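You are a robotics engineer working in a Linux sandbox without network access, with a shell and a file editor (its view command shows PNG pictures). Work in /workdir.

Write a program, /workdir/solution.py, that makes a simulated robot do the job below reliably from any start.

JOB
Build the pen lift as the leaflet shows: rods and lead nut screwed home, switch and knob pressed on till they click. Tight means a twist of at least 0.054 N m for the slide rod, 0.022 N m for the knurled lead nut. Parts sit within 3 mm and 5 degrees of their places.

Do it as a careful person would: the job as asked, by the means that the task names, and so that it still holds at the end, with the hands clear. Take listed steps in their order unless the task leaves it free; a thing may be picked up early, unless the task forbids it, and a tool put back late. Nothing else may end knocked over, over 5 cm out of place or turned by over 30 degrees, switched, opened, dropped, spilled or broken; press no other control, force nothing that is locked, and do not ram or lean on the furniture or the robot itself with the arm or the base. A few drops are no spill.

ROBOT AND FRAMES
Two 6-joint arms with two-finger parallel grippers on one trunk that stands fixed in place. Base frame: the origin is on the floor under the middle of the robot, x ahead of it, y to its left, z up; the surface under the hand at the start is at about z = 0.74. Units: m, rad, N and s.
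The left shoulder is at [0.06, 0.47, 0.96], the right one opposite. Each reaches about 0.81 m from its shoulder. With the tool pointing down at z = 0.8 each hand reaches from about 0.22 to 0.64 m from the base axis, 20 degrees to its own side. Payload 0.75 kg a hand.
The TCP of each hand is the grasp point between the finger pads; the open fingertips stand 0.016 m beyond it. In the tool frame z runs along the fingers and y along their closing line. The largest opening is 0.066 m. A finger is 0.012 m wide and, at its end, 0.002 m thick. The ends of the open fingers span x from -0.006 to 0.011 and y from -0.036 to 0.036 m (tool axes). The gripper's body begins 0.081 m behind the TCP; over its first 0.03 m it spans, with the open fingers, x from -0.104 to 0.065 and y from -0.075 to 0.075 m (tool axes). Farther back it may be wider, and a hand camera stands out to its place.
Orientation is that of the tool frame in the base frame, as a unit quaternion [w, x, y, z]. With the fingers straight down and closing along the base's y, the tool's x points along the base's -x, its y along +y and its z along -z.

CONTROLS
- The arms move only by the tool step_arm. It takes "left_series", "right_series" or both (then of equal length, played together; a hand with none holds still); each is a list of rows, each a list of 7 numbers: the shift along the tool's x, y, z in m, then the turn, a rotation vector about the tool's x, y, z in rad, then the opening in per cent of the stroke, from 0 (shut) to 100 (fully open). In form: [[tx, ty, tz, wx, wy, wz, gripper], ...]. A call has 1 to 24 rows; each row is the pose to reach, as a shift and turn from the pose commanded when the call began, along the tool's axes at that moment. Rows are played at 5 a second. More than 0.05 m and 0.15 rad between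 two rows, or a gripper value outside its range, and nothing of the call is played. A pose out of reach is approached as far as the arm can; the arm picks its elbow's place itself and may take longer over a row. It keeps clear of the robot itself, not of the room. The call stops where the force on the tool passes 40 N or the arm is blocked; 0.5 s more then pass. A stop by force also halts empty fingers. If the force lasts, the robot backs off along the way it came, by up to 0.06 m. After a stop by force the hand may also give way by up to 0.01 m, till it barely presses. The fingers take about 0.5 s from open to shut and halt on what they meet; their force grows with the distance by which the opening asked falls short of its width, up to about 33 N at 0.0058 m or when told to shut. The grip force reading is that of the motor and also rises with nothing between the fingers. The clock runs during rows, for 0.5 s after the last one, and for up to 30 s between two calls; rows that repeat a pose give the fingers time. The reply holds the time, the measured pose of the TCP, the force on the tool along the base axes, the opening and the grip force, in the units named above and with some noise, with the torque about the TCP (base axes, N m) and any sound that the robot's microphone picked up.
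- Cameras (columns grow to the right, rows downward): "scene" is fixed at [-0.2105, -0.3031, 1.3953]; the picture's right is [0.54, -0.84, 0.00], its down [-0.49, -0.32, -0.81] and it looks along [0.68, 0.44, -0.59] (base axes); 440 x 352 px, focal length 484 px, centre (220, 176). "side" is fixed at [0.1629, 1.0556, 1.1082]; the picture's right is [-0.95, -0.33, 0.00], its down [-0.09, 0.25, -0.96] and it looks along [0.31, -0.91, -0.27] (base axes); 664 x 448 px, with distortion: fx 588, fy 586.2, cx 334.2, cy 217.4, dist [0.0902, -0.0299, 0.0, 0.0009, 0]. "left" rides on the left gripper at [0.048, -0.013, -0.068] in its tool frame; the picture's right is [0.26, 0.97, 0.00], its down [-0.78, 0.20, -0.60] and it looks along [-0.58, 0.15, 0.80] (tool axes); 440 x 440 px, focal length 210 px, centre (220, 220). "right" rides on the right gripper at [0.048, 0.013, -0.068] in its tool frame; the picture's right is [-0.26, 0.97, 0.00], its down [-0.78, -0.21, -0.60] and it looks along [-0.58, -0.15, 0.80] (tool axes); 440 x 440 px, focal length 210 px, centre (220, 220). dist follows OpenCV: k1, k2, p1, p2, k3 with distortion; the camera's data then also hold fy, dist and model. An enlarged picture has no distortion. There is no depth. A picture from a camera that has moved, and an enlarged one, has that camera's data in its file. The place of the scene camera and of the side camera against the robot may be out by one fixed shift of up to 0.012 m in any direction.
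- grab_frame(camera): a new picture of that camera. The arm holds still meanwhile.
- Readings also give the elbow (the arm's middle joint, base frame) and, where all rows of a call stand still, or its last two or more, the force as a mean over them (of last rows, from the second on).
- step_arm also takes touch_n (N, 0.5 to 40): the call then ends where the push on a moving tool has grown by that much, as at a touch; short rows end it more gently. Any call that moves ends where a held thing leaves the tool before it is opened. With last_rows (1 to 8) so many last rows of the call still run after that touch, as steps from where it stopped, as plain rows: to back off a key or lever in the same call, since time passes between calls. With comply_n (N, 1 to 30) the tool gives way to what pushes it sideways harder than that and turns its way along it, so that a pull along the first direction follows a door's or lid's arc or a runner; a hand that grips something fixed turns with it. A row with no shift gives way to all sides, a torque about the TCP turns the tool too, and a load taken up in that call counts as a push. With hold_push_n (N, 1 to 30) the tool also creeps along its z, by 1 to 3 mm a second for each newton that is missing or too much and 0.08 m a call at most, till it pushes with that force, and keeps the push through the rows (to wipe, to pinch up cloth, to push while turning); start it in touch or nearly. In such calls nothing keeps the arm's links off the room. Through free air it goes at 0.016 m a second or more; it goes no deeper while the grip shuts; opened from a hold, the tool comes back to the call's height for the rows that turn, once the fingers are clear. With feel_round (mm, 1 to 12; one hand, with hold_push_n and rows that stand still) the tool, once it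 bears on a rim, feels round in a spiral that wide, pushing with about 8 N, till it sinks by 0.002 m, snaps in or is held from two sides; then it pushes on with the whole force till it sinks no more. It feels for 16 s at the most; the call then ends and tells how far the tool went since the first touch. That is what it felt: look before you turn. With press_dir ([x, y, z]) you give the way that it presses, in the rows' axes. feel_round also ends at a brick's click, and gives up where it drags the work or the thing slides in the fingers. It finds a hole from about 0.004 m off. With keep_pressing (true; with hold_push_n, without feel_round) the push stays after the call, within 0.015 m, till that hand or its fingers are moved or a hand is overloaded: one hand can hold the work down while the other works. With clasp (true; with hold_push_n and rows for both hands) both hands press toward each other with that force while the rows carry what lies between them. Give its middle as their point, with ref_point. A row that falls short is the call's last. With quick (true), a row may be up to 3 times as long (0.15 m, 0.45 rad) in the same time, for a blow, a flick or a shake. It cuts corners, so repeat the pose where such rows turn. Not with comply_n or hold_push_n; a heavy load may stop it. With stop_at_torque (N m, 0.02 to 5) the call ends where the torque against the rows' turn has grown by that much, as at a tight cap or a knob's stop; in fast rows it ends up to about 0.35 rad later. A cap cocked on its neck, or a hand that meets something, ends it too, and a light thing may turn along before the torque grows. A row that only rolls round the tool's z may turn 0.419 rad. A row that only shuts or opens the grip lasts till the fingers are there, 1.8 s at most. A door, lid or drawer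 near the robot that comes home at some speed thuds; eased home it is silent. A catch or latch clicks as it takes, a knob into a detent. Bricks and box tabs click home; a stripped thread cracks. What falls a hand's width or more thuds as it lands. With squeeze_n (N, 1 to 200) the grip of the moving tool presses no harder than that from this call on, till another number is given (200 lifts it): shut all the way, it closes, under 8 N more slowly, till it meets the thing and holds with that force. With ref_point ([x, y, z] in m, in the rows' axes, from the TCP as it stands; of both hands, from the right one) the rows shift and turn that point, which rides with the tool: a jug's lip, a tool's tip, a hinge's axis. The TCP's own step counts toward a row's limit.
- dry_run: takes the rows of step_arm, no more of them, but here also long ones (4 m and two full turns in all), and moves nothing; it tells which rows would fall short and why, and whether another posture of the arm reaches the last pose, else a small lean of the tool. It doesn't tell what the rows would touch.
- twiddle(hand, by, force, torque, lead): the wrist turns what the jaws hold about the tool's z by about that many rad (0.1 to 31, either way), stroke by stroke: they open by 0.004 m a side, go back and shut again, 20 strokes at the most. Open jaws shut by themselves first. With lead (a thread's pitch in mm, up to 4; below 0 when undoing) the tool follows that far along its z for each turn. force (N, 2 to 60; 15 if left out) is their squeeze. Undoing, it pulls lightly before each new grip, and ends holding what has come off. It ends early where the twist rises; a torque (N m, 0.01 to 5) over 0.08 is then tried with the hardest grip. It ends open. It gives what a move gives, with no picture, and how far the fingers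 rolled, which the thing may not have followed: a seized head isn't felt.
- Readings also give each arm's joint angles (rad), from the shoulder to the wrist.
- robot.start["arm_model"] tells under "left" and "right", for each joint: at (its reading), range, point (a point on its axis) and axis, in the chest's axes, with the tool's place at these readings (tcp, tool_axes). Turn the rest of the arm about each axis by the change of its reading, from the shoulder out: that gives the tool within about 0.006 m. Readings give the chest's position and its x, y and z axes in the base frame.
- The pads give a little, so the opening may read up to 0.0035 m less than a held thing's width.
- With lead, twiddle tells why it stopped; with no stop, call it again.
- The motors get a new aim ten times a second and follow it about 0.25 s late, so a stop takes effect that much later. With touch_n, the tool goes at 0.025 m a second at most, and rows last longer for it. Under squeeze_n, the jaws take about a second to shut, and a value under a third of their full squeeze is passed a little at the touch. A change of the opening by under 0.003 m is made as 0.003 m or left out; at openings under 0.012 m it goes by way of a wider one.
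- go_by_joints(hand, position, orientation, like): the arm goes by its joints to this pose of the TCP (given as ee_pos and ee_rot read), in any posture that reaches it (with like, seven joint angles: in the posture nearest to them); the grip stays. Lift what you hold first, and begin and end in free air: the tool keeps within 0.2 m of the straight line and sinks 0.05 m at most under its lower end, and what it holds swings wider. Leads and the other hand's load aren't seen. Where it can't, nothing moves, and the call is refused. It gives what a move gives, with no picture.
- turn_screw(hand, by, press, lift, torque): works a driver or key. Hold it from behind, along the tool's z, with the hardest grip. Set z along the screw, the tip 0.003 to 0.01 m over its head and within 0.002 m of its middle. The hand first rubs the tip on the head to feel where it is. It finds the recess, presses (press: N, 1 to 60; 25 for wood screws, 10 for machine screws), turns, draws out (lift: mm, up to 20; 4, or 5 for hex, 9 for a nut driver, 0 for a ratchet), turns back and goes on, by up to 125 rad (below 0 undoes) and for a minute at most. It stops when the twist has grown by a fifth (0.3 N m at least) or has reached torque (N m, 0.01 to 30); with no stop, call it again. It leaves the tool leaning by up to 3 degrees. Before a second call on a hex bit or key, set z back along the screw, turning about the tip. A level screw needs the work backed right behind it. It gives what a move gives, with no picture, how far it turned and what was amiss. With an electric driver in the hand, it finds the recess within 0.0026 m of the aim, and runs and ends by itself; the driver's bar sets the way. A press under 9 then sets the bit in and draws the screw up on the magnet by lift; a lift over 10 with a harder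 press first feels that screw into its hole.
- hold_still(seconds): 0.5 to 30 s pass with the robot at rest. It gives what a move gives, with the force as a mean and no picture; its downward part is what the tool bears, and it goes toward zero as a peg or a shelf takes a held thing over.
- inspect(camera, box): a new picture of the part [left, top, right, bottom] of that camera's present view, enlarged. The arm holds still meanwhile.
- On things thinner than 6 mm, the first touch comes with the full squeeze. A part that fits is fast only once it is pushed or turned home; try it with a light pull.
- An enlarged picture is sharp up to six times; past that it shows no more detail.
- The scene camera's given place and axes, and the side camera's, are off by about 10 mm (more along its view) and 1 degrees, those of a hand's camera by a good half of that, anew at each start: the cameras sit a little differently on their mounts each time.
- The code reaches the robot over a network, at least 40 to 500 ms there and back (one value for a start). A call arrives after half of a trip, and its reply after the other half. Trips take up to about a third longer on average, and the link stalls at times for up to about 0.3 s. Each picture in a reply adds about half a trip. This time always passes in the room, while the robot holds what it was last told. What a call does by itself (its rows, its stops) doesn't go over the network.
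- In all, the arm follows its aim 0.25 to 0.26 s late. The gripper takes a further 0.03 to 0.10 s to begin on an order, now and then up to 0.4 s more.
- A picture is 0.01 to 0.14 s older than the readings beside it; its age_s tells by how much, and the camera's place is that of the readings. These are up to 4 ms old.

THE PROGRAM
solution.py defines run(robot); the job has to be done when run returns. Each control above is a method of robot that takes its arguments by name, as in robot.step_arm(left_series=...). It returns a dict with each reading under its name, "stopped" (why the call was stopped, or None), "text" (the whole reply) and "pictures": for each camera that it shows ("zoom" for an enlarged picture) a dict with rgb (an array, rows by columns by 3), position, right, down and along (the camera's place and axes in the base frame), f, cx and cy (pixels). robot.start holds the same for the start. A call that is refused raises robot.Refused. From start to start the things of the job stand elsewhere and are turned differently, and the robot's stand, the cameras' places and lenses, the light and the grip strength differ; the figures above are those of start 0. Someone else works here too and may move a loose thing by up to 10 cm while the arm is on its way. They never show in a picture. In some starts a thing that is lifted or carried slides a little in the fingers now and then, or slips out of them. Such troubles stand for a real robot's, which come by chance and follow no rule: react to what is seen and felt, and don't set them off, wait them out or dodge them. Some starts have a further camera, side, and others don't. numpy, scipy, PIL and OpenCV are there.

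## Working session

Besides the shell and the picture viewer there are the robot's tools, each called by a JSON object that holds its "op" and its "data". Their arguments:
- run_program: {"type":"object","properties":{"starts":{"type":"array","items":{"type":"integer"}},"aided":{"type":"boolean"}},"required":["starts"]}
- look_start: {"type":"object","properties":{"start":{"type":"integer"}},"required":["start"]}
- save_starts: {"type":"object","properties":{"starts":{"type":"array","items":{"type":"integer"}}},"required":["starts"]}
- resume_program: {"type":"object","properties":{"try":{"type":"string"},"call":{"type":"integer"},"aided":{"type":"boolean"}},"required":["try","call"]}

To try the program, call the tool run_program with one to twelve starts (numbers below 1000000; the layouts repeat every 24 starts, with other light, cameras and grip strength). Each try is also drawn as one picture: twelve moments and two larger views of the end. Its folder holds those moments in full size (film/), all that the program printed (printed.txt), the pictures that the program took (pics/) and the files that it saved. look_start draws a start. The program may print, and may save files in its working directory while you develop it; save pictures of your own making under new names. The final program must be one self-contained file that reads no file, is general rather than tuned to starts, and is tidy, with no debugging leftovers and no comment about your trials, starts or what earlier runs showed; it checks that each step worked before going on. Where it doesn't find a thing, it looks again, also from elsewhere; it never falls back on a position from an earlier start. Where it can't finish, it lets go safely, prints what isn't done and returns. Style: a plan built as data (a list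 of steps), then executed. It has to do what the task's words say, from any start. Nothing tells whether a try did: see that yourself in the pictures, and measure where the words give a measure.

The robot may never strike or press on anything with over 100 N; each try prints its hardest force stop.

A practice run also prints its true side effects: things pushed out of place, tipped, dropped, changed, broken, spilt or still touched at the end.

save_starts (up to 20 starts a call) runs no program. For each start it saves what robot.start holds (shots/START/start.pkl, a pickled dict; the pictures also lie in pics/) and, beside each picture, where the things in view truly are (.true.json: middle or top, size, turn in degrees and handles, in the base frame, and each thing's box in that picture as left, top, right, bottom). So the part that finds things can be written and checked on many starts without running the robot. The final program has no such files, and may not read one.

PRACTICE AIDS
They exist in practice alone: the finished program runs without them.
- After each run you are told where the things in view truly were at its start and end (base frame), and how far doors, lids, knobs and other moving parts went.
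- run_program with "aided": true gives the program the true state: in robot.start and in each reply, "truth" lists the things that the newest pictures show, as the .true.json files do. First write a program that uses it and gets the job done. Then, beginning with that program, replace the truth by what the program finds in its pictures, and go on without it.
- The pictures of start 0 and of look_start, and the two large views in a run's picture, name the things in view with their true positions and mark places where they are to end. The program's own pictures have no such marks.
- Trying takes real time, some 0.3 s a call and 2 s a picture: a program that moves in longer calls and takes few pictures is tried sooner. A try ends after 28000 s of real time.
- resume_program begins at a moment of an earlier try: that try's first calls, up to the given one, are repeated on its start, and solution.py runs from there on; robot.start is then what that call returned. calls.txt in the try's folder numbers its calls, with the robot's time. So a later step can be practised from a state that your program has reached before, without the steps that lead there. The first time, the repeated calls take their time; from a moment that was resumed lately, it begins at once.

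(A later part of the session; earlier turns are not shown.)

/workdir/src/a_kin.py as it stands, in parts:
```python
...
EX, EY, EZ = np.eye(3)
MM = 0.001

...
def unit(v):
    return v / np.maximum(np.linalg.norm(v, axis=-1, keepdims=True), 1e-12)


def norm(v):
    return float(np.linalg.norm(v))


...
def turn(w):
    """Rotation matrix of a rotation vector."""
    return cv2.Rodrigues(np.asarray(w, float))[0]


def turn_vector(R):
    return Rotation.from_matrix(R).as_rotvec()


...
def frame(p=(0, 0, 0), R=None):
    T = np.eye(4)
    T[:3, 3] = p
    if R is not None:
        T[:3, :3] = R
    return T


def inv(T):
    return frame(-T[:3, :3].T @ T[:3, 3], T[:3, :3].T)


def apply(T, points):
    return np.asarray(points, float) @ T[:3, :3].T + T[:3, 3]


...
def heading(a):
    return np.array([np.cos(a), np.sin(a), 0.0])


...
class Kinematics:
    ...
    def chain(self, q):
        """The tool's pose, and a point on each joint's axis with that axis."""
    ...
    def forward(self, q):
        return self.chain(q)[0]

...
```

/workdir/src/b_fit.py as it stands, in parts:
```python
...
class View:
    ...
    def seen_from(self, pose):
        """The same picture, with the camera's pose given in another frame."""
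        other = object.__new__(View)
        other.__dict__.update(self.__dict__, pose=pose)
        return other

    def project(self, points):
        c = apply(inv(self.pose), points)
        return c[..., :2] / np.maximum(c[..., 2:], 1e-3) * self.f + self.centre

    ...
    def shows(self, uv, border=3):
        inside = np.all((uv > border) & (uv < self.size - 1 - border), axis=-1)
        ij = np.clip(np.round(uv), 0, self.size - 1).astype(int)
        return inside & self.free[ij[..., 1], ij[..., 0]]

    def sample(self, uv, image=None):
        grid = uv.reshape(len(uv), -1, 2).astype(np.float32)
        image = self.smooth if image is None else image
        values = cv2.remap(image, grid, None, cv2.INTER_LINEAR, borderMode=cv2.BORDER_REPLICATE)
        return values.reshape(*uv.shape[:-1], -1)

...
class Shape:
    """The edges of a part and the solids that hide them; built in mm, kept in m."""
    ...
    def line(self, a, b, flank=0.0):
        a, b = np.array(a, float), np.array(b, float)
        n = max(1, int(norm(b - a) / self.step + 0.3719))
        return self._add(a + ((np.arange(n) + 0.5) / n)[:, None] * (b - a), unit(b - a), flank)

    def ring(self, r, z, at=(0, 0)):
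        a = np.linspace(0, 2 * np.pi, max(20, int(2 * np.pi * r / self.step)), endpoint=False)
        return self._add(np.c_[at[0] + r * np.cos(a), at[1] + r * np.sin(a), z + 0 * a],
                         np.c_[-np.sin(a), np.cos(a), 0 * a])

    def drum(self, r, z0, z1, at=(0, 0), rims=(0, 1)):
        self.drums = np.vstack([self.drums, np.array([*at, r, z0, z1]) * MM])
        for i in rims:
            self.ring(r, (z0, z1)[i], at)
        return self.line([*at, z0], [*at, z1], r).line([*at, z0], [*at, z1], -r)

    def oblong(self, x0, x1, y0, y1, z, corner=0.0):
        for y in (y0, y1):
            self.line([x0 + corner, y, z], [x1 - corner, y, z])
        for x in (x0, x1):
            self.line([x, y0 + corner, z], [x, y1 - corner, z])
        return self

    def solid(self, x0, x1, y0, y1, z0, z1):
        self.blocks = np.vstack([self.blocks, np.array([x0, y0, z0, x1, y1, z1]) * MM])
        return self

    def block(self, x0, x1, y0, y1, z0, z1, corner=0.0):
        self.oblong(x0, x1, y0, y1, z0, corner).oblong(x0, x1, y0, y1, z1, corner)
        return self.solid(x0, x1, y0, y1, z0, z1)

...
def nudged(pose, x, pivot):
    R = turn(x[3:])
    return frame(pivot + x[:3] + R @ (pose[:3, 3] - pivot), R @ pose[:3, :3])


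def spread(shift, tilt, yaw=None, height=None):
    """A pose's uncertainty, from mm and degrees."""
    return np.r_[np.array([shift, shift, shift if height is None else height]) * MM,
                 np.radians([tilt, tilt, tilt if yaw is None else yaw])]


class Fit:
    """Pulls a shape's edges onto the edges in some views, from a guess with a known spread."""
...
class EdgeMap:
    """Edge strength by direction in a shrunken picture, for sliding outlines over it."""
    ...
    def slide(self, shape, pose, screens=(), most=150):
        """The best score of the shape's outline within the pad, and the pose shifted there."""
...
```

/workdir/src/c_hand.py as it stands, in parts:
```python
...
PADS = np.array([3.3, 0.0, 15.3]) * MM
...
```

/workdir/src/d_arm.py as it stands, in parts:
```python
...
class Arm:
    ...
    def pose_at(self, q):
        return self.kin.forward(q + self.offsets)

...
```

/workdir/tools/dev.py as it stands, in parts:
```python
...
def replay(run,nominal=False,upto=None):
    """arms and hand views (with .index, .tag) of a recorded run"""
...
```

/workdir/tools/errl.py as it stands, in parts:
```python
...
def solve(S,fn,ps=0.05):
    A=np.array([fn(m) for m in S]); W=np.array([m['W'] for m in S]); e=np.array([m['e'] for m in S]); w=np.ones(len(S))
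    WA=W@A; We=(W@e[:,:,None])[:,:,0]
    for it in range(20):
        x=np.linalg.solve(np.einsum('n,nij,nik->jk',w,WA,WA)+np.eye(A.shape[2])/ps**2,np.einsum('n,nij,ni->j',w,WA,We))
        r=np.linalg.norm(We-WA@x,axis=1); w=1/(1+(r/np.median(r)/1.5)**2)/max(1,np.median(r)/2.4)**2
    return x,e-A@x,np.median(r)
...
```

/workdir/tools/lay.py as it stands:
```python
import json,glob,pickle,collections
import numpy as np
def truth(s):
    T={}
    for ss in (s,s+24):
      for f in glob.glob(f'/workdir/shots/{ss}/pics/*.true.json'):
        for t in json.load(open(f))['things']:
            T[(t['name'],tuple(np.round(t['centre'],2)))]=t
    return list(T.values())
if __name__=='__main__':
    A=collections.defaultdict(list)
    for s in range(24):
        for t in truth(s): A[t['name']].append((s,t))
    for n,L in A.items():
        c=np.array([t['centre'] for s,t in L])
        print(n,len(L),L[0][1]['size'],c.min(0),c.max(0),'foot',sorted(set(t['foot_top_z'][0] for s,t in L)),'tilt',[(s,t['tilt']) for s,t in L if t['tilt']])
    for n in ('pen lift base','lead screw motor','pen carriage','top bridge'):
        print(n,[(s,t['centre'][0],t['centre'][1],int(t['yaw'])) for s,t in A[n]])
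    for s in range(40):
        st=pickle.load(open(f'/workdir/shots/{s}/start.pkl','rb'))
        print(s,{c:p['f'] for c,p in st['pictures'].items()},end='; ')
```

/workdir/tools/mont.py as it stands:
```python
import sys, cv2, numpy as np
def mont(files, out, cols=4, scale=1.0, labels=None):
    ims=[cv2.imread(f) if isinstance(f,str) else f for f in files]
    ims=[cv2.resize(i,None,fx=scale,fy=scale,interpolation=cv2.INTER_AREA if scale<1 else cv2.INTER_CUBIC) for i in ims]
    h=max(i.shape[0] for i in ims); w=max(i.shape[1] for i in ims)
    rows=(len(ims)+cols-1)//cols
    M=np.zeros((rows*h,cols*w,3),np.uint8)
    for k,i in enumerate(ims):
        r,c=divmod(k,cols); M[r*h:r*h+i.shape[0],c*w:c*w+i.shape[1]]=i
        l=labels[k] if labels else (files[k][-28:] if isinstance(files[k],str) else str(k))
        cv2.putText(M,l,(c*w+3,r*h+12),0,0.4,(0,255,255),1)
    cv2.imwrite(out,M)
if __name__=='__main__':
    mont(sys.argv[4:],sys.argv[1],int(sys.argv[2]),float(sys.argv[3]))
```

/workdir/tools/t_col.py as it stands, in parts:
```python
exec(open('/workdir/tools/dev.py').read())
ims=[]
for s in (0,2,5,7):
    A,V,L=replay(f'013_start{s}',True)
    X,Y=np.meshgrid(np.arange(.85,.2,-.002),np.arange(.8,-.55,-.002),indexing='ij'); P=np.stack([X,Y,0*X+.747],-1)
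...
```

View /workdir/view/m.png

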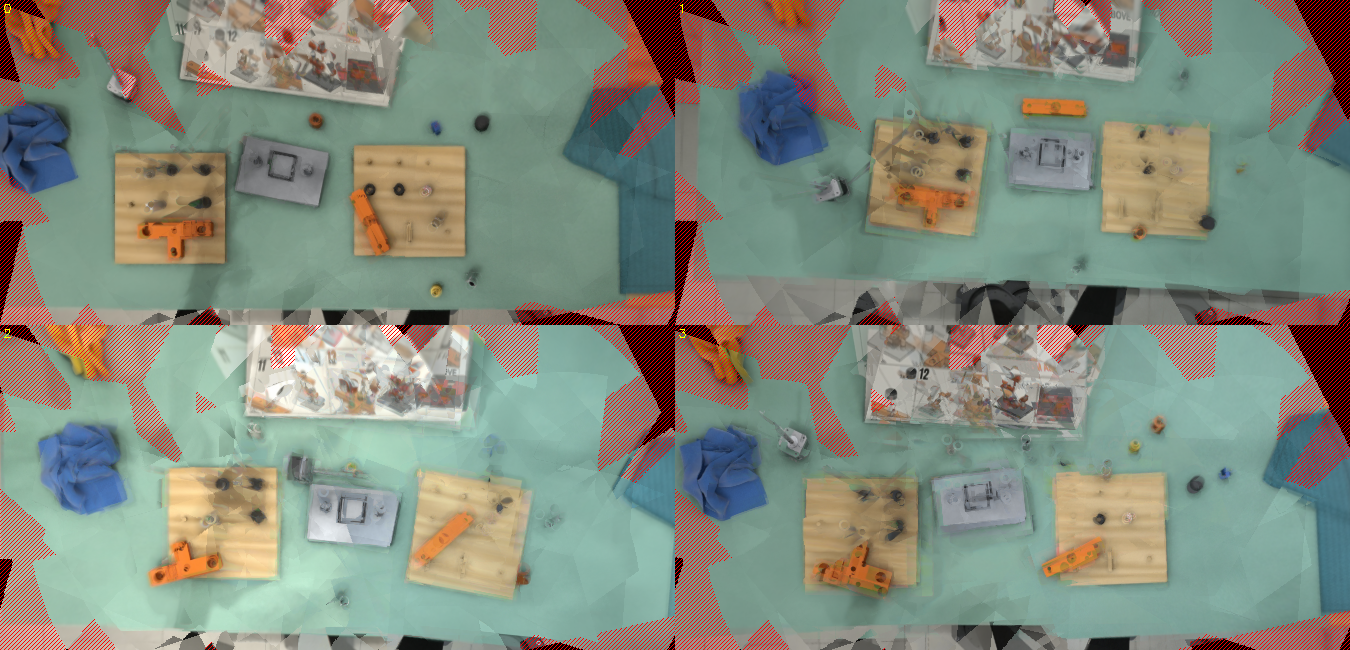

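```bash
cd /workdir && rm -f view/m.png; cat > src/e_parts.py <<'E'


# ---------------------------------------------------------------- the things of the job (sizes in mm)

BOARD_TOP = 9 * MM
ROD_X, ROD_Y = 52.0, 10.0


def board_shape():
    return Shape(6.0).block(-109.8, 109.8, -109.8, 109.8, 0, 9, corner=2)


def base_shape():
    shape = Shape(3.0).oblong(-84.7, 84.7, -54.7, 54.7, 13.8, 2).oblong(-85, 85, -55, 55, 0, 2)
    shape.solid(-84.8, 84.8, -54.8, 54.8, 0, 13.8)
    for x in (-ROD_X, ROD_X):
        shape.drum(10.6, 13.8, 30, (x, ROD_Y)).ring(4.45, 30, (x, ROD_Y))
    shape.block(-25.6, 25.6, ROD_Y - 25.6, ROD_Y + 25.6, 13.8, 21.4, 1)
    return shape.oblong(-21.5, 21.5, ROD_Y - 21.5, ROD_Y + 21.5, 21.4, 1)
E
cat > src/f_survey.py <<'E'


# ---------------------------------------------------------------- calibration on the boards

def upright(x, y, z, yaw):
    return frame([x, y, z], turn(EZ * yaw))


def yaw_of(pose):
    return float(np.arctan2(pose[1, 0], pose[0, 0]))


def table_grid(cell, z):
    x, y = np.meshgrid(np.arange(0.16, 0.86, cell), np.arange(-0.6, 0.86, cell), indexing="ij")
    return np.stack([x, y, np.full_like(x, z)], -1)


def votes(views, images, points):
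    """The mean of per-view images at these points, and how many views show each point."""
    total, count = 0.0, 0.0
    for view, image in zip(views, images):
        uv = view.project(points)
        shown = view.shows(uv) & (unit(points - view.pose[:3, 3])[..., 2] < -0.5)
        total, count = total + shown[..., None] * view.sample(uv, image), count + shown
    return total / np.maximum(count, 1)[..., None], count


def wooden(view):
    r, g, b = np.moveaxis(view.smooth + 3, -1, 0)
    return ((r > g) & (r < 1.55 * g) & (b < 0.92 * g) & (b > 0.42 * g) & (g > 45)).astype(np.float32)


def find_boards(views, z):
    """Rough poses of the two wooden boards, the left one first."""
    cell = 8 * MM
    points = table_grid(cell, z + BOARD_TOP)
    wood = votes(views, [wooden(view) for view in views], points)[0][..., 0].astype(np.float32)
    around = (np.indices((45, 45)).transpose(1, 2, 0) - 22) * cell
    yaws, scores = np.radians(np.arange(-135, -45, 3)), []
    for yaw in yaws:
        out = np.abs(around @ turn(EZ * yaw)[:2, :2]).max(2)
        inside, rim = out < 0.11, (out > 0.11) & (out < 0.135)
        scores.append(cv2.filter2D(wood, -1, (inside / inside.sum() - rim / rim.sum()).astype(np.float32)))
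    best, boards = np.max(scores, 0) * (np.abs(points[..., 1] - 0.15) < 0.55), []
    for _ in range(2):
        at = np.unravel_index(best.argmax(), best.shape)
        boards.append(upright(*points[at][:2], z, yaws[np.argmax(scores, 0)[at]]))
        best[np.linalg.norm(points - points[at], axis=2) < 0.2] = 0
    return sorted(boards, key=lambda pose: -pose[1, 3])


def rough_sightings(views, shape, poses):
    """Fits of the boards' outlines to the wood-coloured areas, for arms that are not calibrated yet."""
    sightings = []
    for view in views:
        plain = view.seen_from(view.pose)
        plain.smooth = cv2.GaussianBlur(np.dstack([cv2.medianBlur(wooden(view), 5) * 100] * 3), (0, 0), 1.2)
        edges = EdgeMap(plain, 0.33, 0.2 * view.f)
        for index, pose in enumerate(poses):
            turned = [pose @ frame(R=turn(EZ * yaw)) for yaw in (-0.06, 0, 0.06)]
            start = max((edges.slide(shape, guess) for guess in turned), key=lambda found: found[0])[1]
            fit = Fit([plain], shape, pose, spread(30, 3), start, 8 * MM)
            if fit.count > 50 and fit.support > 0.35:
                sightings.append((view, index, fit))
    return sightings


def calibrate(arms, sightings, poses, looseness=1.0):
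    """Joint offsets, table height and landmark poses that make all sightings of the landmarks agree."""
    own_error = np.diag(spread(0.7 * looseness, 0.12 * looseness) ** 2)
    rows = []
    for view, index, fit in sightings:
        H = fit.information / (4 * looseness ** 2)
        values, vectors = np.linalg.eigh(H @ np.linalg.inv(np.eye(6) + own_error @ H))
        rows.append((view, index, inv(view.pose) @ fit.pose, apply(inv(fit.pose), fit.pivot),
                     (vectors * np.sqrt(np.maximum(values, 0))).T))

    def unpack(x):
        return x[:12].reshape(2, 6), [upright(a, b, x[12], yaw) for a, b, yaw in x[13:].reshape(-1, 3)]

    def misses(x):
        offsets, marks = unpack(x)
        out = []
        for view, index, in_camera, pivot, weight in rows:
            seen = view.arm.kin.forward(view.q + offsets[arms.index(view.arm)]) @ view.arm.mount @ in_camera
            skew = seen[:3, :3] @ marks[index][:3, :3].T
            out.append(weight @ np.r_[apply(seen, pivot) - apply(marks[index], pivot),
                                      (skew - skew.T)[[2, 0, 1], [1, 2, 0]] / 2])
        return np.array(out)

    x = np.r_[arms[0].offsets, arms[1].offsets, poses[0][2, 3], np.ravel([[*T[:2, 3], yaw_of(T)] for T in poses])]
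    expected = np.r_[np.zeros(12), TABLE, x[13:]]
    doubt = np.r_[np.full(12, 0.04), 0.003, np.full(len(x) - 13, 0.1)]
    trust = np.ones((len(rows), 1))
    for _ in range(12):
        miss = misses(x)
        slopes = np.stack([(misses(x + 1e-5 * e) - miss) / 1e-5 for e in np.eye(len(x))], -1)
        step = np.zeros(len(x))
        for _ in range(8):
            size = np.linalg.norm(miss + slopes @ step, axis=1, keepdims=True)
            trust = 1 / np.sqrt(1 + (size / max(2.5, np.median(size))) ** 2)
            step = -np.linalg.lstsq(np.vstack([(trust[..., None] * slopes).reshape(-1, len(x)), np.diag(1 / doubt)]),
                                    np.r_[(trust * miss).ravel(), (x - expected) / doubt], rcond=None)[0]
        x = x + step
        if np.abs(step).max() < 3e-4:
            break
    (arms[0].offsets, arms[1].offsets), marks = unpack(x)
    return marks, float(np.median(size))
E
sed -i 's/^MM = 0.001/MM = 0.001\nTABLE = 0.74/' src/a_kin.py
cat > tools/t_cal.py <<'E'
exec(open('/workdir/tools/dev.py').read())
np.set_printoptions(precision=1); OUT={}
for s in range(12):
    A,V,L=replay(f'013_start{s}'); arms=list(A.values()); t=time.time(); W=V[::2]; sh=board_shape()
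    P=find_boards(W,0.74); log=[]
    def upd():
        for v in V: v.pose=v.arm.pose_at(v.q)@v.arm.mount
    S=rough_sightings(W,sh,P); P,c=calibrate(arms,S,P,4); upd(); log+=[len(S),c]
    tb=[t for t in truth(s) if 'base' in t['name']][0]
    for it in range(2):
        if it: P.append(upright(*tb['centre'][:2],P[0][2,3],np.radians(tb['yaw'])))
        S=[(v,i,Fit([v],[sh,sh,base_shape()][i],T,spread(*[(6,1),(3,.4)][it]),None,[5,3][it]*MM)) for v in V for i,T in enumerate(P)]
        S=[x for x in S if x[2].count>40 and x[2].support>0.4]
        P,c=calibrate(arms,S,P); upd(); log+=[len(S),c]
    print(s,np.array(log),arms[0].offsets*1000,arms[1].offsets*1000,(P[2][:3,3]-[*tb['centre'][:2],.74])*1000,round(time.time()-t,1))
    OUT[s]=([a.offsets for a in arms],P)
pickle.dump(OUT,open('view/cal.pkl','wb'))
E
python3 tools/t_cal.py
```

```text
0 [22.   0.6 36.   1.5 52.   1.5] [ 16.7   2.    2.2 -50.  -10.   -3.9] [-6.7  8.4 -8.3 21.   3.1 19.7] [ 1.1  1.5 -1.1] 1.8
1 [17.   0.4 28.   1.  46.   1.2] [ 16.1  -1.6   7.  -30.1  -6.8  41.8] [  0.2  12.4 -10.2  -7.7  26.8 -10.1] [-1.2 -0.7 -1.3] 1.8
2 [20.   0.5 36.   1.2 55.   1.2] [ 14.2  -5.5   4.3 -28.    3.6  31.3] [  6.7  -4.7   3.1 -19.9  12.1 -26.1] [-0.9 -1.5  1.4] 1.8
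3 [20.   0.7 32.   1.7 49.   1.8] [ 13.8  -5.1   6.3 -15.4 -18.7   2.4] [-18.9  -1.4  -0.2  23.5  26.3   2.4] [ 0.3 -2.5  1.2] 1.9
4 [19.   0.7 36.   1.2 45.   1.2] [ 39.9   5.6 -12.6 -93.7 -46.   38.5] [-11.   -5.3  -2.2  13.7 -10.  -57.8] [ 4.1 -1.1  2.2] 1.9
5 [20.   0.8 33.   1.2 51.   1.4] [  7.8   0.2   7.2 -50.4  14.7   3.1] [  7.8   3.8  -0.2   9.2 -27.5 -83.3] [-1.2  4.5 -1.6] 1.7
6 [19.   1.  30.   2.1 48.   2.2] [-19.   -4.2  -1.1  66.3   3.9  37.7] [  5.5  12.2 -16.8 -20.5  25.8  27.6] [-0.7 -1.5  0.9] 1.8
7 [20.   0.5 36.   1.2 54.   1.4] [ -7.3  -6.4  -0.    8.1   5.5 -26.7] [  1.4  -4.   -3.6   8.5 -16.1  56.3] [2.  2.7 2.7] 1.8
8 [23.   0.7 37.   1.3 50.   1.6] [  0.3   1.8  -3.4 -21.6 -30.8  50.3] [ -8.3   6.3 -15.2  44.8 -45.6  40.6] [3.2 3.5 0.3] 1.6
9 [19.   0.7 31.   1.5 45.   1.7] [ 25.4  -2.6  -0.4 -66.9 -28.   22.8] [  6.5   4.  -10.5 -10.4 -21.3 -19.3] [4.9 2.2 1.6] 1.8
10 [21.   0.5 35.   1.1 50.   1.2] [ 15.7  -3.5   5.8 -55.   -1.1  48.7] [ -5.8   1.6  -8.2  29.3   0.7 -17.1] [1.4 3.6 0.6] 2.0
11 [19.   0.8 33.   1.4 49.   1.3] [ -6.6  -3.5  -4.1  17.4  22.  -37.4] [ 23.    7.7 -12.7 -62.9  11.1  90.2] [-0.3 -0.5  1.5] 1.6
```

```bash
cd /workdir && cat > tools/t_cal2.py <<'E'
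exec(open('/workdir/tools/dev.py').read())
np.set_printoptions(precision=1); C=pickle.load(open('view/cal.pkl','rb'))
def loadof(k,q):
    T,P,A=k.chain(q); return 9.81*np.dot([0.75,0.35,0.8],(np.array([P[2],P[3],P[3]+0.09*T[:3,2]])-P[0])@heading(k.side*q[0]))
for s in (0,3,4,6,8,9):
    A,V,L=replay(f'013_start{s}'); arms=list(A.values()); P=C[s][1]
    for a,o in zip(arms,C[s][0]): a.offsets=o
    for v in V: v.pose=v.arm.pose_at(v.q)@v.arm.mount
    sh=[board_shape(),board_shape(),base_shape()]
    S=[(v,i,Fit([v],sh[i],T,spread(3,.4),None,3*MM)) for v in V for i,T in enumerate(P)]; S=[x for x in S if x[2].count>40 and x[2].support>0.4]
    R=[]
    for v,i,f in S:
        H=f.information/4; w,U=np.linalg.eigh(H@np.linalg.inv(np.eye(6)+np.diag(spread(.3,.05)**2)@H)); W=(U*np.sqrt(np.maximum(w,0))).T
        T,Pj,Ax=v.arm.kin.chain(v.q+v.arm.offsets); c=f.pivot; rot=lambda ax,p:np.vstack([np.cross(ax,c-p).T,ax.T]); tr=lambda ax:np.vstack([ax.T,0*ax.T])
        e=np.r_[c-apply(P[i]@inv(f.pose),c),turn_vector(f.pose[:3,:3]@P[i][:3,:3].T)]
        Lm=np.zeros((6,10)); Lm[2,9]=1; Lm[:,3*i:3*i+3]=np.c_[tr(np.eye(3)[:2]),rot(EZ[None],P[i][:3,3])]
        J=rot(Ax,Pj)
        R.append(dict(W=W,e=e,L=Lm,a=arms.index(v.arm),J=J,wt=tr(np.eye(3))/10,tt=tr(T[:3,:3].T)/10,tr=rot(T[:3,:2].T,T[:3,3]),wr=rot(np.eye(3)[:2],Pj[0]),ld=J[:,1:3]*(loadof(v.arm.kin,v.q)-6)/3,lin=J[:,[0,3,4,5]]*v.q[[0,3,4,5]],wp=rot(np.eye(3)[:2],T[:3,3])))
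    tb=[t for t in truth(s) if 'base' in t['name']][0]; out=[]
    for keys in ('J','J wt','J tt','J tr','J wr','J wp','J ld','J lin','J wt ld','J wt ld tr'):
        M=np.array([np.c_[np.kron(np.eye(2)[r['a']],np.hstack([r[k] for k in keys.split()])),r['L']] for r in R]); W=np.array([r['W'] for r in R]); WA=W@M; We=np.array([r['W']@r['e'] for r in R]); w=np.ones(len(R))
        for it in range(15):
            x=np.linalg.solve(np.einsum('n,nij,nik->jk',w,WA,WA)+np.eye(M.shape[2])/0.03**2,np.einsum('n,nij,ni->j',w,WA,We)); r=np.linalg.norm(We-WA@x,axis=1); w=1/(1+(r/3)**2)
        out.append('%s %.2f'%(keys,np.median(r)))
        if keys=='J wt ld': xx=x
    print(s,' | '.join(out),xx[6:11]*[100,100,100,1e3,1e3],xx[17:22]*[100,100,100,1e3,1e3])
E
python3 tools/t_cal2.py
```

```text
0 J 2.12 | J wt 1.97 | J tt 1.14 | J tr 0.96 | J wr 2.02 | J wp 2.18 | J ld 1.97 | J lin 1.74 | J wt ld 1.88 | J wt ld tr 0.92 [-0.2 -1.6  3.  -1.4 -0.1] [  0.1   1.6  -3.1 -12.9  12.8]
3 J 2.83 | J wt 2.78 | J tt 1.10 | J tr 1.33 | J wr 2.81 | J wp 2.84 | J ld 2.74 | J lin 2.20 | J wt ld 2.45 | J wt ld tr 1.21 [ 0.1 -1.2 -0.5 -5.1  7.5] [-0.1  1.2  0.5 11.6 -9.4]
4 J 2.25 | J wt 2.16 | J tt 1.74 | J tr 1.55 | J wr 2.03 | J wp 1.82 | J ld 2.05 | J lin 2.14 | J wt ld 2.00 | J wt ld tr 1.52 [-0.   1.1  1.4 -3.   1. ] [ 0.1 -1.1 -1.4  3.9 -0.1]
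6 J 3.21 | J wt 3.34 | J tt 1.41 | J tr 1.42 | J wr 3.28 | J wp 3.02 | J ld 2.90 | J lin 2.52 | J wt ld 2.83 | J wt ld tr 1.31 [ 0.  -2.4  1.3 -7.4  8.9] [-0.   2.4 -1.3 -8.8  5.6]
8 J 2.31 | J wt 2.20 | J tt 1.23 | J tr 1.47 | J wr 2.34 | J wp 2.51 | J ld 2.12 | J lin 2.09 | J wt ld 2.10 | J wt ld tr 1.29 [-0.  -1.8  2.2 -5.5  3.6] [  0.1   1.9  -2.2 -14.   12.1]
9 J 2.04 | J wt 2.09 | J tt 1.17 | J tr 1.17 | J wr 2.15 | J wp 2.26 | J ld 2.10 | J lin 1.84 | J wt ld 2.31 | J wt ld tr 1.16 [-0.1 -1.2  2.  -2.2  3.1] [ 0.1  1.2 -2.   0.1  2.6]
```

```bash
cd /workdir && sed -i "s/for keys in .*/for keys in ('J tt','J tr','J tt tr'):/; s/if keys=='J wt ld': xx=x/n=(len(x)-10)\/\/2; sc=np.array({'J tt':[100]*3,'J tr':[1e3]*2,'J tt tr':[100]*3+[1e3]*2}[keys]); out.append(str(np.r_[x[6:n]*sc,x[n+6:2*n]*sc]))/; s/    print(s,' | '.join(out),.*/    print(s,' '.join(out))/; s/for s in (0,3,4,6,8,9)/for s in range(10)/" tools/t_cal2.py && python3 tools/t_cal2.py
```

```text
0 J tt 1.14 [-1.1  0.4  0.1 -0.3 -1.3  1.6] J tr 0.96 [-1.6 -4.5  5.5 -2.1] J tt tr 0.88 [-0.2 -0.1  0.4 -2.1 -3.8  0.5 -0.3  0.9  4.5 -3.4]
1 J tt 1.36 [-0.4  0.5 -1.1  0.1 -0.4  1.2] J tr 1.28 [-2.1 -2.1  2.4 -0.3] J tt tr 1.12 [ 0.6  0.3 -1.  -1.1 -4.2  0.8  0.4  0.9  3.5 -2.9]
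2 J tt 1.31 [ 0.1  0.9 -0.9 -0.2 -0.3 -0.6] J tr 1.36 [-3.5 -0.6  1.  -1.1] J tt tr 1.16 [ 1.4  0.3 -1.  -2.2 -5.4  0.2  0.2 -0.5  2.  -1.9]
3 J tt 1.10 [-0.9  1.4 -1.5 -1.6 -1.2 -1.2] J tr 1.33 [-5.4 -4.1  4.2 -5.4] J tt tr 0.99 [ 0.1  1.2 -1.3 -1.  -4.3 -1.4 -0.8 -1.4  1.7 -1.1]
4 J tt 1.74 [-0.7  0.  -1.5 -0.2 -0.4 -1.8] J tr 1.55 [-0.6 -2.9  0.6 -1.9] J tt tr 1.47 [ 0.3 -0.3 -1.  -1.5 -4.1  1.  -0.4 -1.6  0.6 -4.8]
5 J tt 0.86 [ 0.1  0.9 -0.9 -0.7 -0.1  0.3] J tr 1.04 [-3.2  0.2  0.8 -2.7] J tt tr 0.80 [ 0.3  1.2 -0.9  1.2 -0.5 -0.3  0.1  0.4  0.8 -1.6]
6 J tt 1.41 [-1.   1.4 -0.  -0.7 -1.9  1.6] J tr 1.42 [-5.5 -3.6  7.7 -3.3] J tt tr 1.28 [-1.2 -0.   0.4 -5.4  0.6  0.1 -0.7  1.4  4.8 -3. ]
7 J tt 1.11 [-0.8  0.6 -1.  -0.8 -0.9 -0.7] J tr 1.18 [-2.6 -3.2  2.7 -3.1] J tt tr 1.08 [-0.   0.3 -0.9 -1.3 -2.9 -0.2 -1.  -0.7 -0.2 -2.3]
8 J tt 1.23 [-0.5  0.6 -1.  -0.1 -1.4  1.7] J tr 1.47 [-2.4 -1.9  5.3 -1.6] J tt tr 1.25 [-0.3 -0.3 -0.9 -3.4 -0.6  0.2 -0.9  1.4  1.9 -1.4]
9 J tt 1.17 [-0.7  0.7 -0.1 -0.2 -1.4  0.8] J tr 1.17 [-2.7 -3.   5.4 -1.3] J tt tr 0.99 [ 0.7  0.5  0.1 -1.  -5.1  0.8 -0.4  1.4  3.9 -4.1]
```

```bash
cd /workdir && python3 - <<'E'
p='src/f_survey.py'; s=open(p).read()
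s=s.replace("""        return x[:12].reshape(2, 6), [upright(a, b, x[12], yaw) for a, b, yaw in x[13:].reshape(-1, 3)]
""","""        mounts = [nudged(arm.mount, np.r_[0, 0, 0, tip, 0], PADS) for arm, tip in zip(arms, x[12:16].reshape(2, 2))]
        return x[:12].reshape(2, 6), mounts, [upright(a, b, x[16], yaw) for a, b, yaw in x[17:].reshape(-1, 3)]
""").replace("offsets, marks = unpack(x)\n        out","offsets, mounts, marks = unpack(x)\n        out").replace("""            seen = view.arm.kin.forward(view.q + offsets[arms.index(view.arm)]) @ view.arm.mount @ in_camera
""","""            a = arms.index(view.arm)
            seen = view.arm.kin.forward(view.q + offsets[a]) @ mounts[a] @ in_camera
""").replace("""    x = np.r_[arms[0].offsets, arms[1].offsets, poses[0][2, 3], np.ravel([[*T[:2, 3], yaw_of(T)] for T in poses])]
    expected = np.r_[np.zeros(12), TABLE, x[13:]]
    doubt = np.r_[np.full(12, 0.04), 0.003, np.full(len(x) - 13, 0.1)]
    trust = np.ones((len(rows), 1))
""","""    x = np.r_[arms[0].offsets, arms[1].offsets, np.zeros(4), poses[0][2, 3],
              np.ravel([[*T[:2, 3], yaw_of(T)] for T in poses])]
    expected = np.r_[np.zeros(16), TABLE, x[17:]]
    doubt = np.r_[np.full(12, 0.05), np.full(4, 0.004), 0.002, np.full(len(x) - 17, 0.1)]
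""").replace("(arms[0].offsets, arms[1].offsets), marks = unpack(x)","(arms[0].offsets, arms[1].offsets), (arms[0].mount, arms[1].mount), marks = unpack(x)")
open(p,'w').write(s)
E
sed -i 's/OUT\[s\]=(\[a.offsets for a in arms\],P)/OUT[s]=([a.offsets for a in arms],P,[a.mount for a in arms])/' tools/t_cal.py; python3 tools/t_cal.py | cut -d']' -f1,4,5
cat >> tools/dev.py <<'E'
def surveyed(s):
    C=pickle.load(open('/workdir/view/cal.pkl','rb'))[s]; A,V,L=replay(f'013_start{s}' if s<12 else f'014_start{s}')
    for a,o,m in zip(A.values(),C[0],C[2]): a.offsets,a.mount=o,m
    for v in V: v.pose=v.arm.pose_at(v.q)@v.arm.mount
    return A,V,C[1]
E
cat > tools/t_col.py <<'E'
exec(open('/workdir/tools/dev.py').read())
import collections
D=collections.defaultdict(list); rng=np.random.default_rng(0)
R={'stop sleeve':(7.3,17),'rubber bumper':(8.5,5),'copper pen weight':(9.5,7.5),'knurled lead nut':(8.5,3),'red-sealed bearing':(6.7,4),'top bridge':(12,6),'plotter pen':(2,54),'pen lift base':(40,-1),'lead screw motor':(15,-39),'pen carriage':(7,6)}
for s in range(12):
    A,V,P=surveyed(s)
    for a in A.values():
        W=[v for v in V if v.arm is a]; c=np.vstack([v.smooth[v.free][::37] for v in W])+2
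        m=c[(c[:,1]>1.08*c[:,0])&(c[:,1]>1.02*c[:,2])]; mat=np.median(m,0); print(mat.round(),end='')
        D['mat']+=list(rng.choice(m,25)/mat)
        for v in W[1::2]:
            for t in truth(s)+[dict(name='wood',centre=T[:3,3],tilt=0) for T in P[:2]]:
                if (t['name'] in R or t['name']=='wood') and not t['tilt']:
                    r,z=R.get(t['name'],(100,9)); an=rng.uniform(0,7,4); uv=v.project(np.array(t['centre'])+np.c_[r*np.cos(an),r*np.sin(an),z+0*an]*MM)
                    D[t['name']]+=list((v.sample(uv)[v.shows(uv)]+2)/mat)
cols={'mat':(0,160,0),'wood':(90,170,220),'stop sleeve':(200,200,0),'rubber bumper':(0,0,0),'copper pen weight':(0,40,130),'knurled lead nut':(0,220,230),'red-sealed bearing':(0,0,255),'top bridge':(0,120,255),'pen carriage':(0,120,255),'plotter pen':(0,255,0),'pen lift base':(255,0,0),'lead screw motor':(255,0,255)}
im=np.full((520,1300,3),255,np.uint8)
for g in np.arange(-3,3,.2):
    c=(200,200,200) if abs(g-round(g))>.01 else (100,100,100)
    cv2.line(im,(int(200+g*280),0),(int(200+g*280),520),c) if 200+g*280<640 else 0; cv2.line(im,(0,int(130-g*280)),(640,int(130-g*280)),c)
    cv2.line(im,(int(850+g*280),0),(int(850+g*280),520),c) if g>-.7 else 0; cv2.line(im,(660,int(130-g*170)),(1300,int(130-g*170)),c)
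for n,L in D.items():
    for r,g,b in np.log(L):
        cv2.circle(im,(int(200+(r-g)*280),int(130-(b-g)*280)),1,cols[n],-1); cv2.circle(im,(int(850+(r-g)*280),int(130-g*170)),1,cols[n],-1)
cv2.imwrite('view/m.png',im)
E
rm -f view/m.png; python3 tools/t_col.py
```

```text
0 [22.   0.6 36.   0.7 52.   0.7] [ 0.9  2.  -1.4] 1.9
1 [17.   0.4 29.   0.8 46.   0.9] [-1.3 -0.8 -1.3] 1.9
2 [20.   0.4 36.   0.9 55.   0.9] [-0.7 -1.7  0.5] 1.9
3 [20.   0.6 33.   0.8 48.   0.9] [ 0.5 -3.1  0.7] 1.9
4 [19.   0.7 36.   1.  45.   1. ] [ 4.1 -1.   1.2] 2.0
5 [20.   0.7 33.   0.6 51.   0.9] [-1.2  3.9 -1.5] 2.1
6 [19.   0.8 30.   0.8 48.   1. ] [ 0.4 -1.5  0.7] 2.2
7 [20.   0.4 36.   0.8 53.   0.8] [2.4 2.5 2. ] 2.0
8 [23.   0.6 37.   0.7 49.   0.8] [3.1 3.7 0.8] 2.1
9 [19.   0.5 31.   0.9 44.   0.9] [4.8 2.3 0.9] 1.7
10 [21.   0.5 35.   0.8 50.   0.9] [1.4 3.7 0.1] 1.9
11 [19.   0.8 33.   0.8 49.   0.8] [-0.3 -0.8  1.2] 1.6
[116. 145. 128.][111. 138. 122.][ 97. 130. 123.][ 95. 133. 129.][112. 144. 130.][112. 147. 135.][116. 146. 134.][124. 164. 160.][126. 164. 153.][139. 177. 160.][160. 198. 177.][133. 174. 162.][174. 211. 184.][138. 163. 139.][118. 149. 136.][126. 164. 154.][120. 147. 129.][138. 167. 147.][117. 154. 144.][149. 178. 155.][107. 138. 128.][117. 149. 138.][115. 136. 117.][127. 153. 132.]
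```

View /workdir/view/m.png

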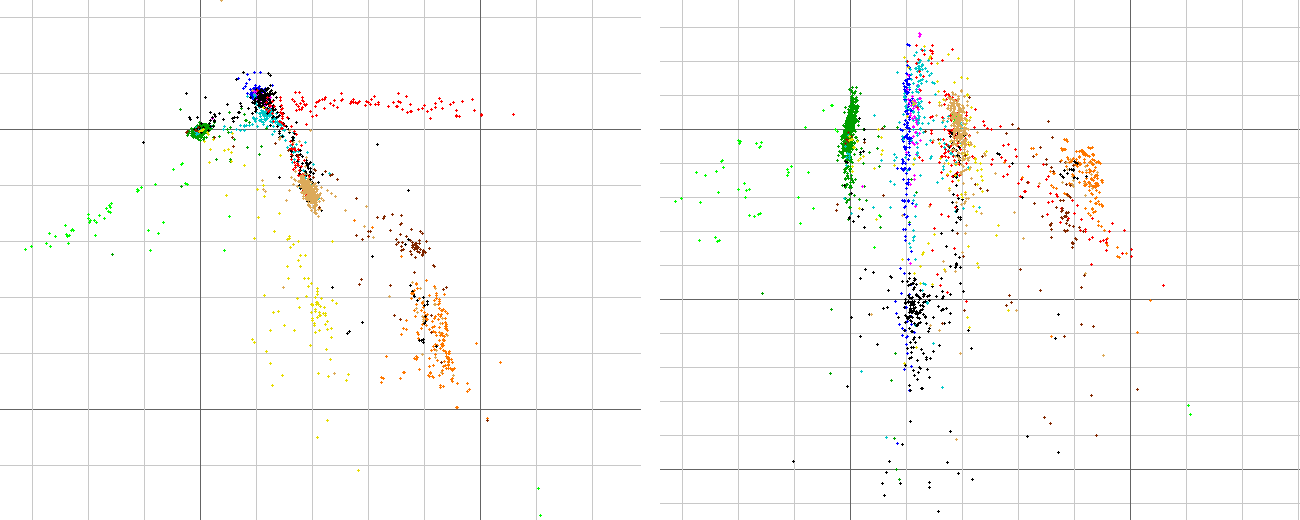

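```bash
cd /workdir && ls -la . src exp tools view | head -120 && wc -l src/*.py
```

```text
.:
total 76
drwxr-xr-x 10 agent agent  4096 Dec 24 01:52 .
drwxr-xr-x 22 root  root   4096 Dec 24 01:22 ..
drwxr-xr-x  2 agent agent  4096 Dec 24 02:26 exp
drwxr-xr-x  2 agent agent  4096 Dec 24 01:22 pics
drwxr-xr-x 27 agent agent  4096 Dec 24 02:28 runs
drwxr-xr-x 42 agent agent  4096 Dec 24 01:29 shots
-rw-r--r--  1 agent agent 30431 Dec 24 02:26 solution.py
drwxr-xr-x  2 agent agent  4096 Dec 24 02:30 src
drwxr-xr-x  3 agent agent  4096 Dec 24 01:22 start0
drwxr-xr-x  2 agent agent  4096 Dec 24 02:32 tools
drwxr-xr-x  2 agent agent  4096 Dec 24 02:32 view

exp:
total 48
drwxr-xr-x  2 agent agent 4096 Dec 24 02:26 .
drwxr-xr-x 10 agent agent 4096 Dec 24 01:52 ..
-rw-r--r--  1 agent agent 2312 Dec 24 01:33 e1.py
-rw-r--r--  1 agent agent 2901 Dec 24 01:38 e2.py
-rw-r--r--  1 agent agent 2486 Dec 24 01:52 e3.py
-rw-r--r--  1 agent agent  973 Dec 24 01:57 e4.py
-rw-r--r--  1 agent agent  962 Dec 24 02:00 e5.py
-rw-r--r--  1 agent agent 1580 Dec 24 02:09 e6.py
-rw-r--r--  1 agent agent 1062 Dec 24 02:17 e7.py
-rw-r--r--  1 agent agent 1091 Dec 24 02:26 e8.py
-rw-r--r--  1 agent agent 1257 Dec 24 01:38 raw.py
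-rw-r--r--  1 agent agent  790 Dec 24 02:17 rec.py

src:
total 56
drwxr-xr-x  2 agent agent  4096 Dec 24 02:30 .
drwxr-xr-x 10 agent agent  4096 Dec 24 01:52 ..
-rw-r--r--  1 agent agent  4877 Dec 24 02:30 a_kin.py
-rw-r--r--  1 agent agent 13339 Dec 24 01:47 b_fit.py
-rw-r--r--  1 agent agent  2446 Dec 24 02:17 c_hand.py
-rw-r--r--  1 agent agent  7901 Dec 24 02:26 d_arm.py
-rw-r--r--  1 agent agent   663 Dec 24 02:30 e_parts.py
-rw-r--r--  1 agent agent  5301 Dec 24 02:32 f_survey.py

tools:
total 112
drwxr-xr-x  2 agent agent 4096 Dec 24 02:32 .
drwxr-xr-x 10 agent agent 4096 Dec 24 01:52 ..
-rw-r--r--  1 agent agent 2837 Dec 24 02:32 dev.py
-rw-r--r--  1 agent agent  711 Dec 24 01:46 dimhead.py
-rw-r--r--  1 agent agent 2195 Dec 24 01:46 dims.py
-rw-r--r--  1 agent agent 1759 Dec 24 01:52 errl.py
-rw-r--r--  1 agent agent 2164 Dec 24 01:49 errm.py
-rw-r--r--  1 agent agent  915 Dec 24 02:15 fg.py
-rw-r--r--  1 agent agent 1026 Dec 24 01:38 fr.py
-rw-r--r--  1 agent agent  688 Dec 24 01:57 fr2.py
-rw-r--r--  1 agent agent  492 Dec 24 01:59 fr3.py
-rw-r--r--  1 agent agent  537 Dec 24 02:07 fr4.py
-rw-r--r--  1 agent agent 1277 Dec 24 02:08 fr5.py
-rw-r--r--  1 agent agent  870 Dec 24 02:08 fr6.py
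-rw-r--r--  1 agent agent  662 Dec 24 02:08 fr7.py
-rw-r--r--  1 agent agent  522 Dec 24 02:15 fr8.py
-rw-r--r--  1 agent agent  772 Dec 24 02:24 fr9.py
-rw-r--r--  1 agent agent  999 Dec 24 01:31 lay.py
-rw-r--r--  1 agent agent  817 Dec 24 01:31 leaf.py
-rw-r--r--  1 agent agent  787 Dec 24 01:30 mont.py
-rw-r--r--  1 agent agent 1264 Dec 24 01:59 plot.py
-rw-r--r--  1 agent agent  695 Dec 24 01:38 proj.py
-rw-r--r--  1 agent agent  540 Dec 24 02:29 show.py
-rw-r--r--  1 agent agent 1050 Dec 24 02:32 t_cal.py
-rw-r--r--  1 agent agent 2196 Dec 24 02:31 t_cal2.py
-rw-r--r--  1 agent agent 2037 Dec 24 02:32 t_col.py
-rw-r--r--  1 agent agent 1249 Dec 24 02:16 t_mount.py
-rw-r--r--  1 agent agent  382 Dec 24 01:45 tag.py

view:
total 4680
drwxr-xr-x  2 agent agent    4096 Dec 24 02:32 .
drwxr-xr-x 10 agent agent    4096 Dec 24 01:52 ..
-rw-r--r--  1 agent agent  955532 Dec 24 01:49 ba.pkl
-rw-r--r--  1 agent agent   11786 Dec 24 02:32 cal.pkl
-rw-r--r--  1 agent agent 3739141 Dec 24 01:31 leaf.png
-rw-r--r--  1 agent agent   72549 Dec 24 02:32 m.png
  144 src/a_kin.py
  271 src/b_fit.py
   51 src/c_hand.py
  155 src/d_arm.py
   19 src/e_parts.py
  110 src/f_survey.py
  750 total
```

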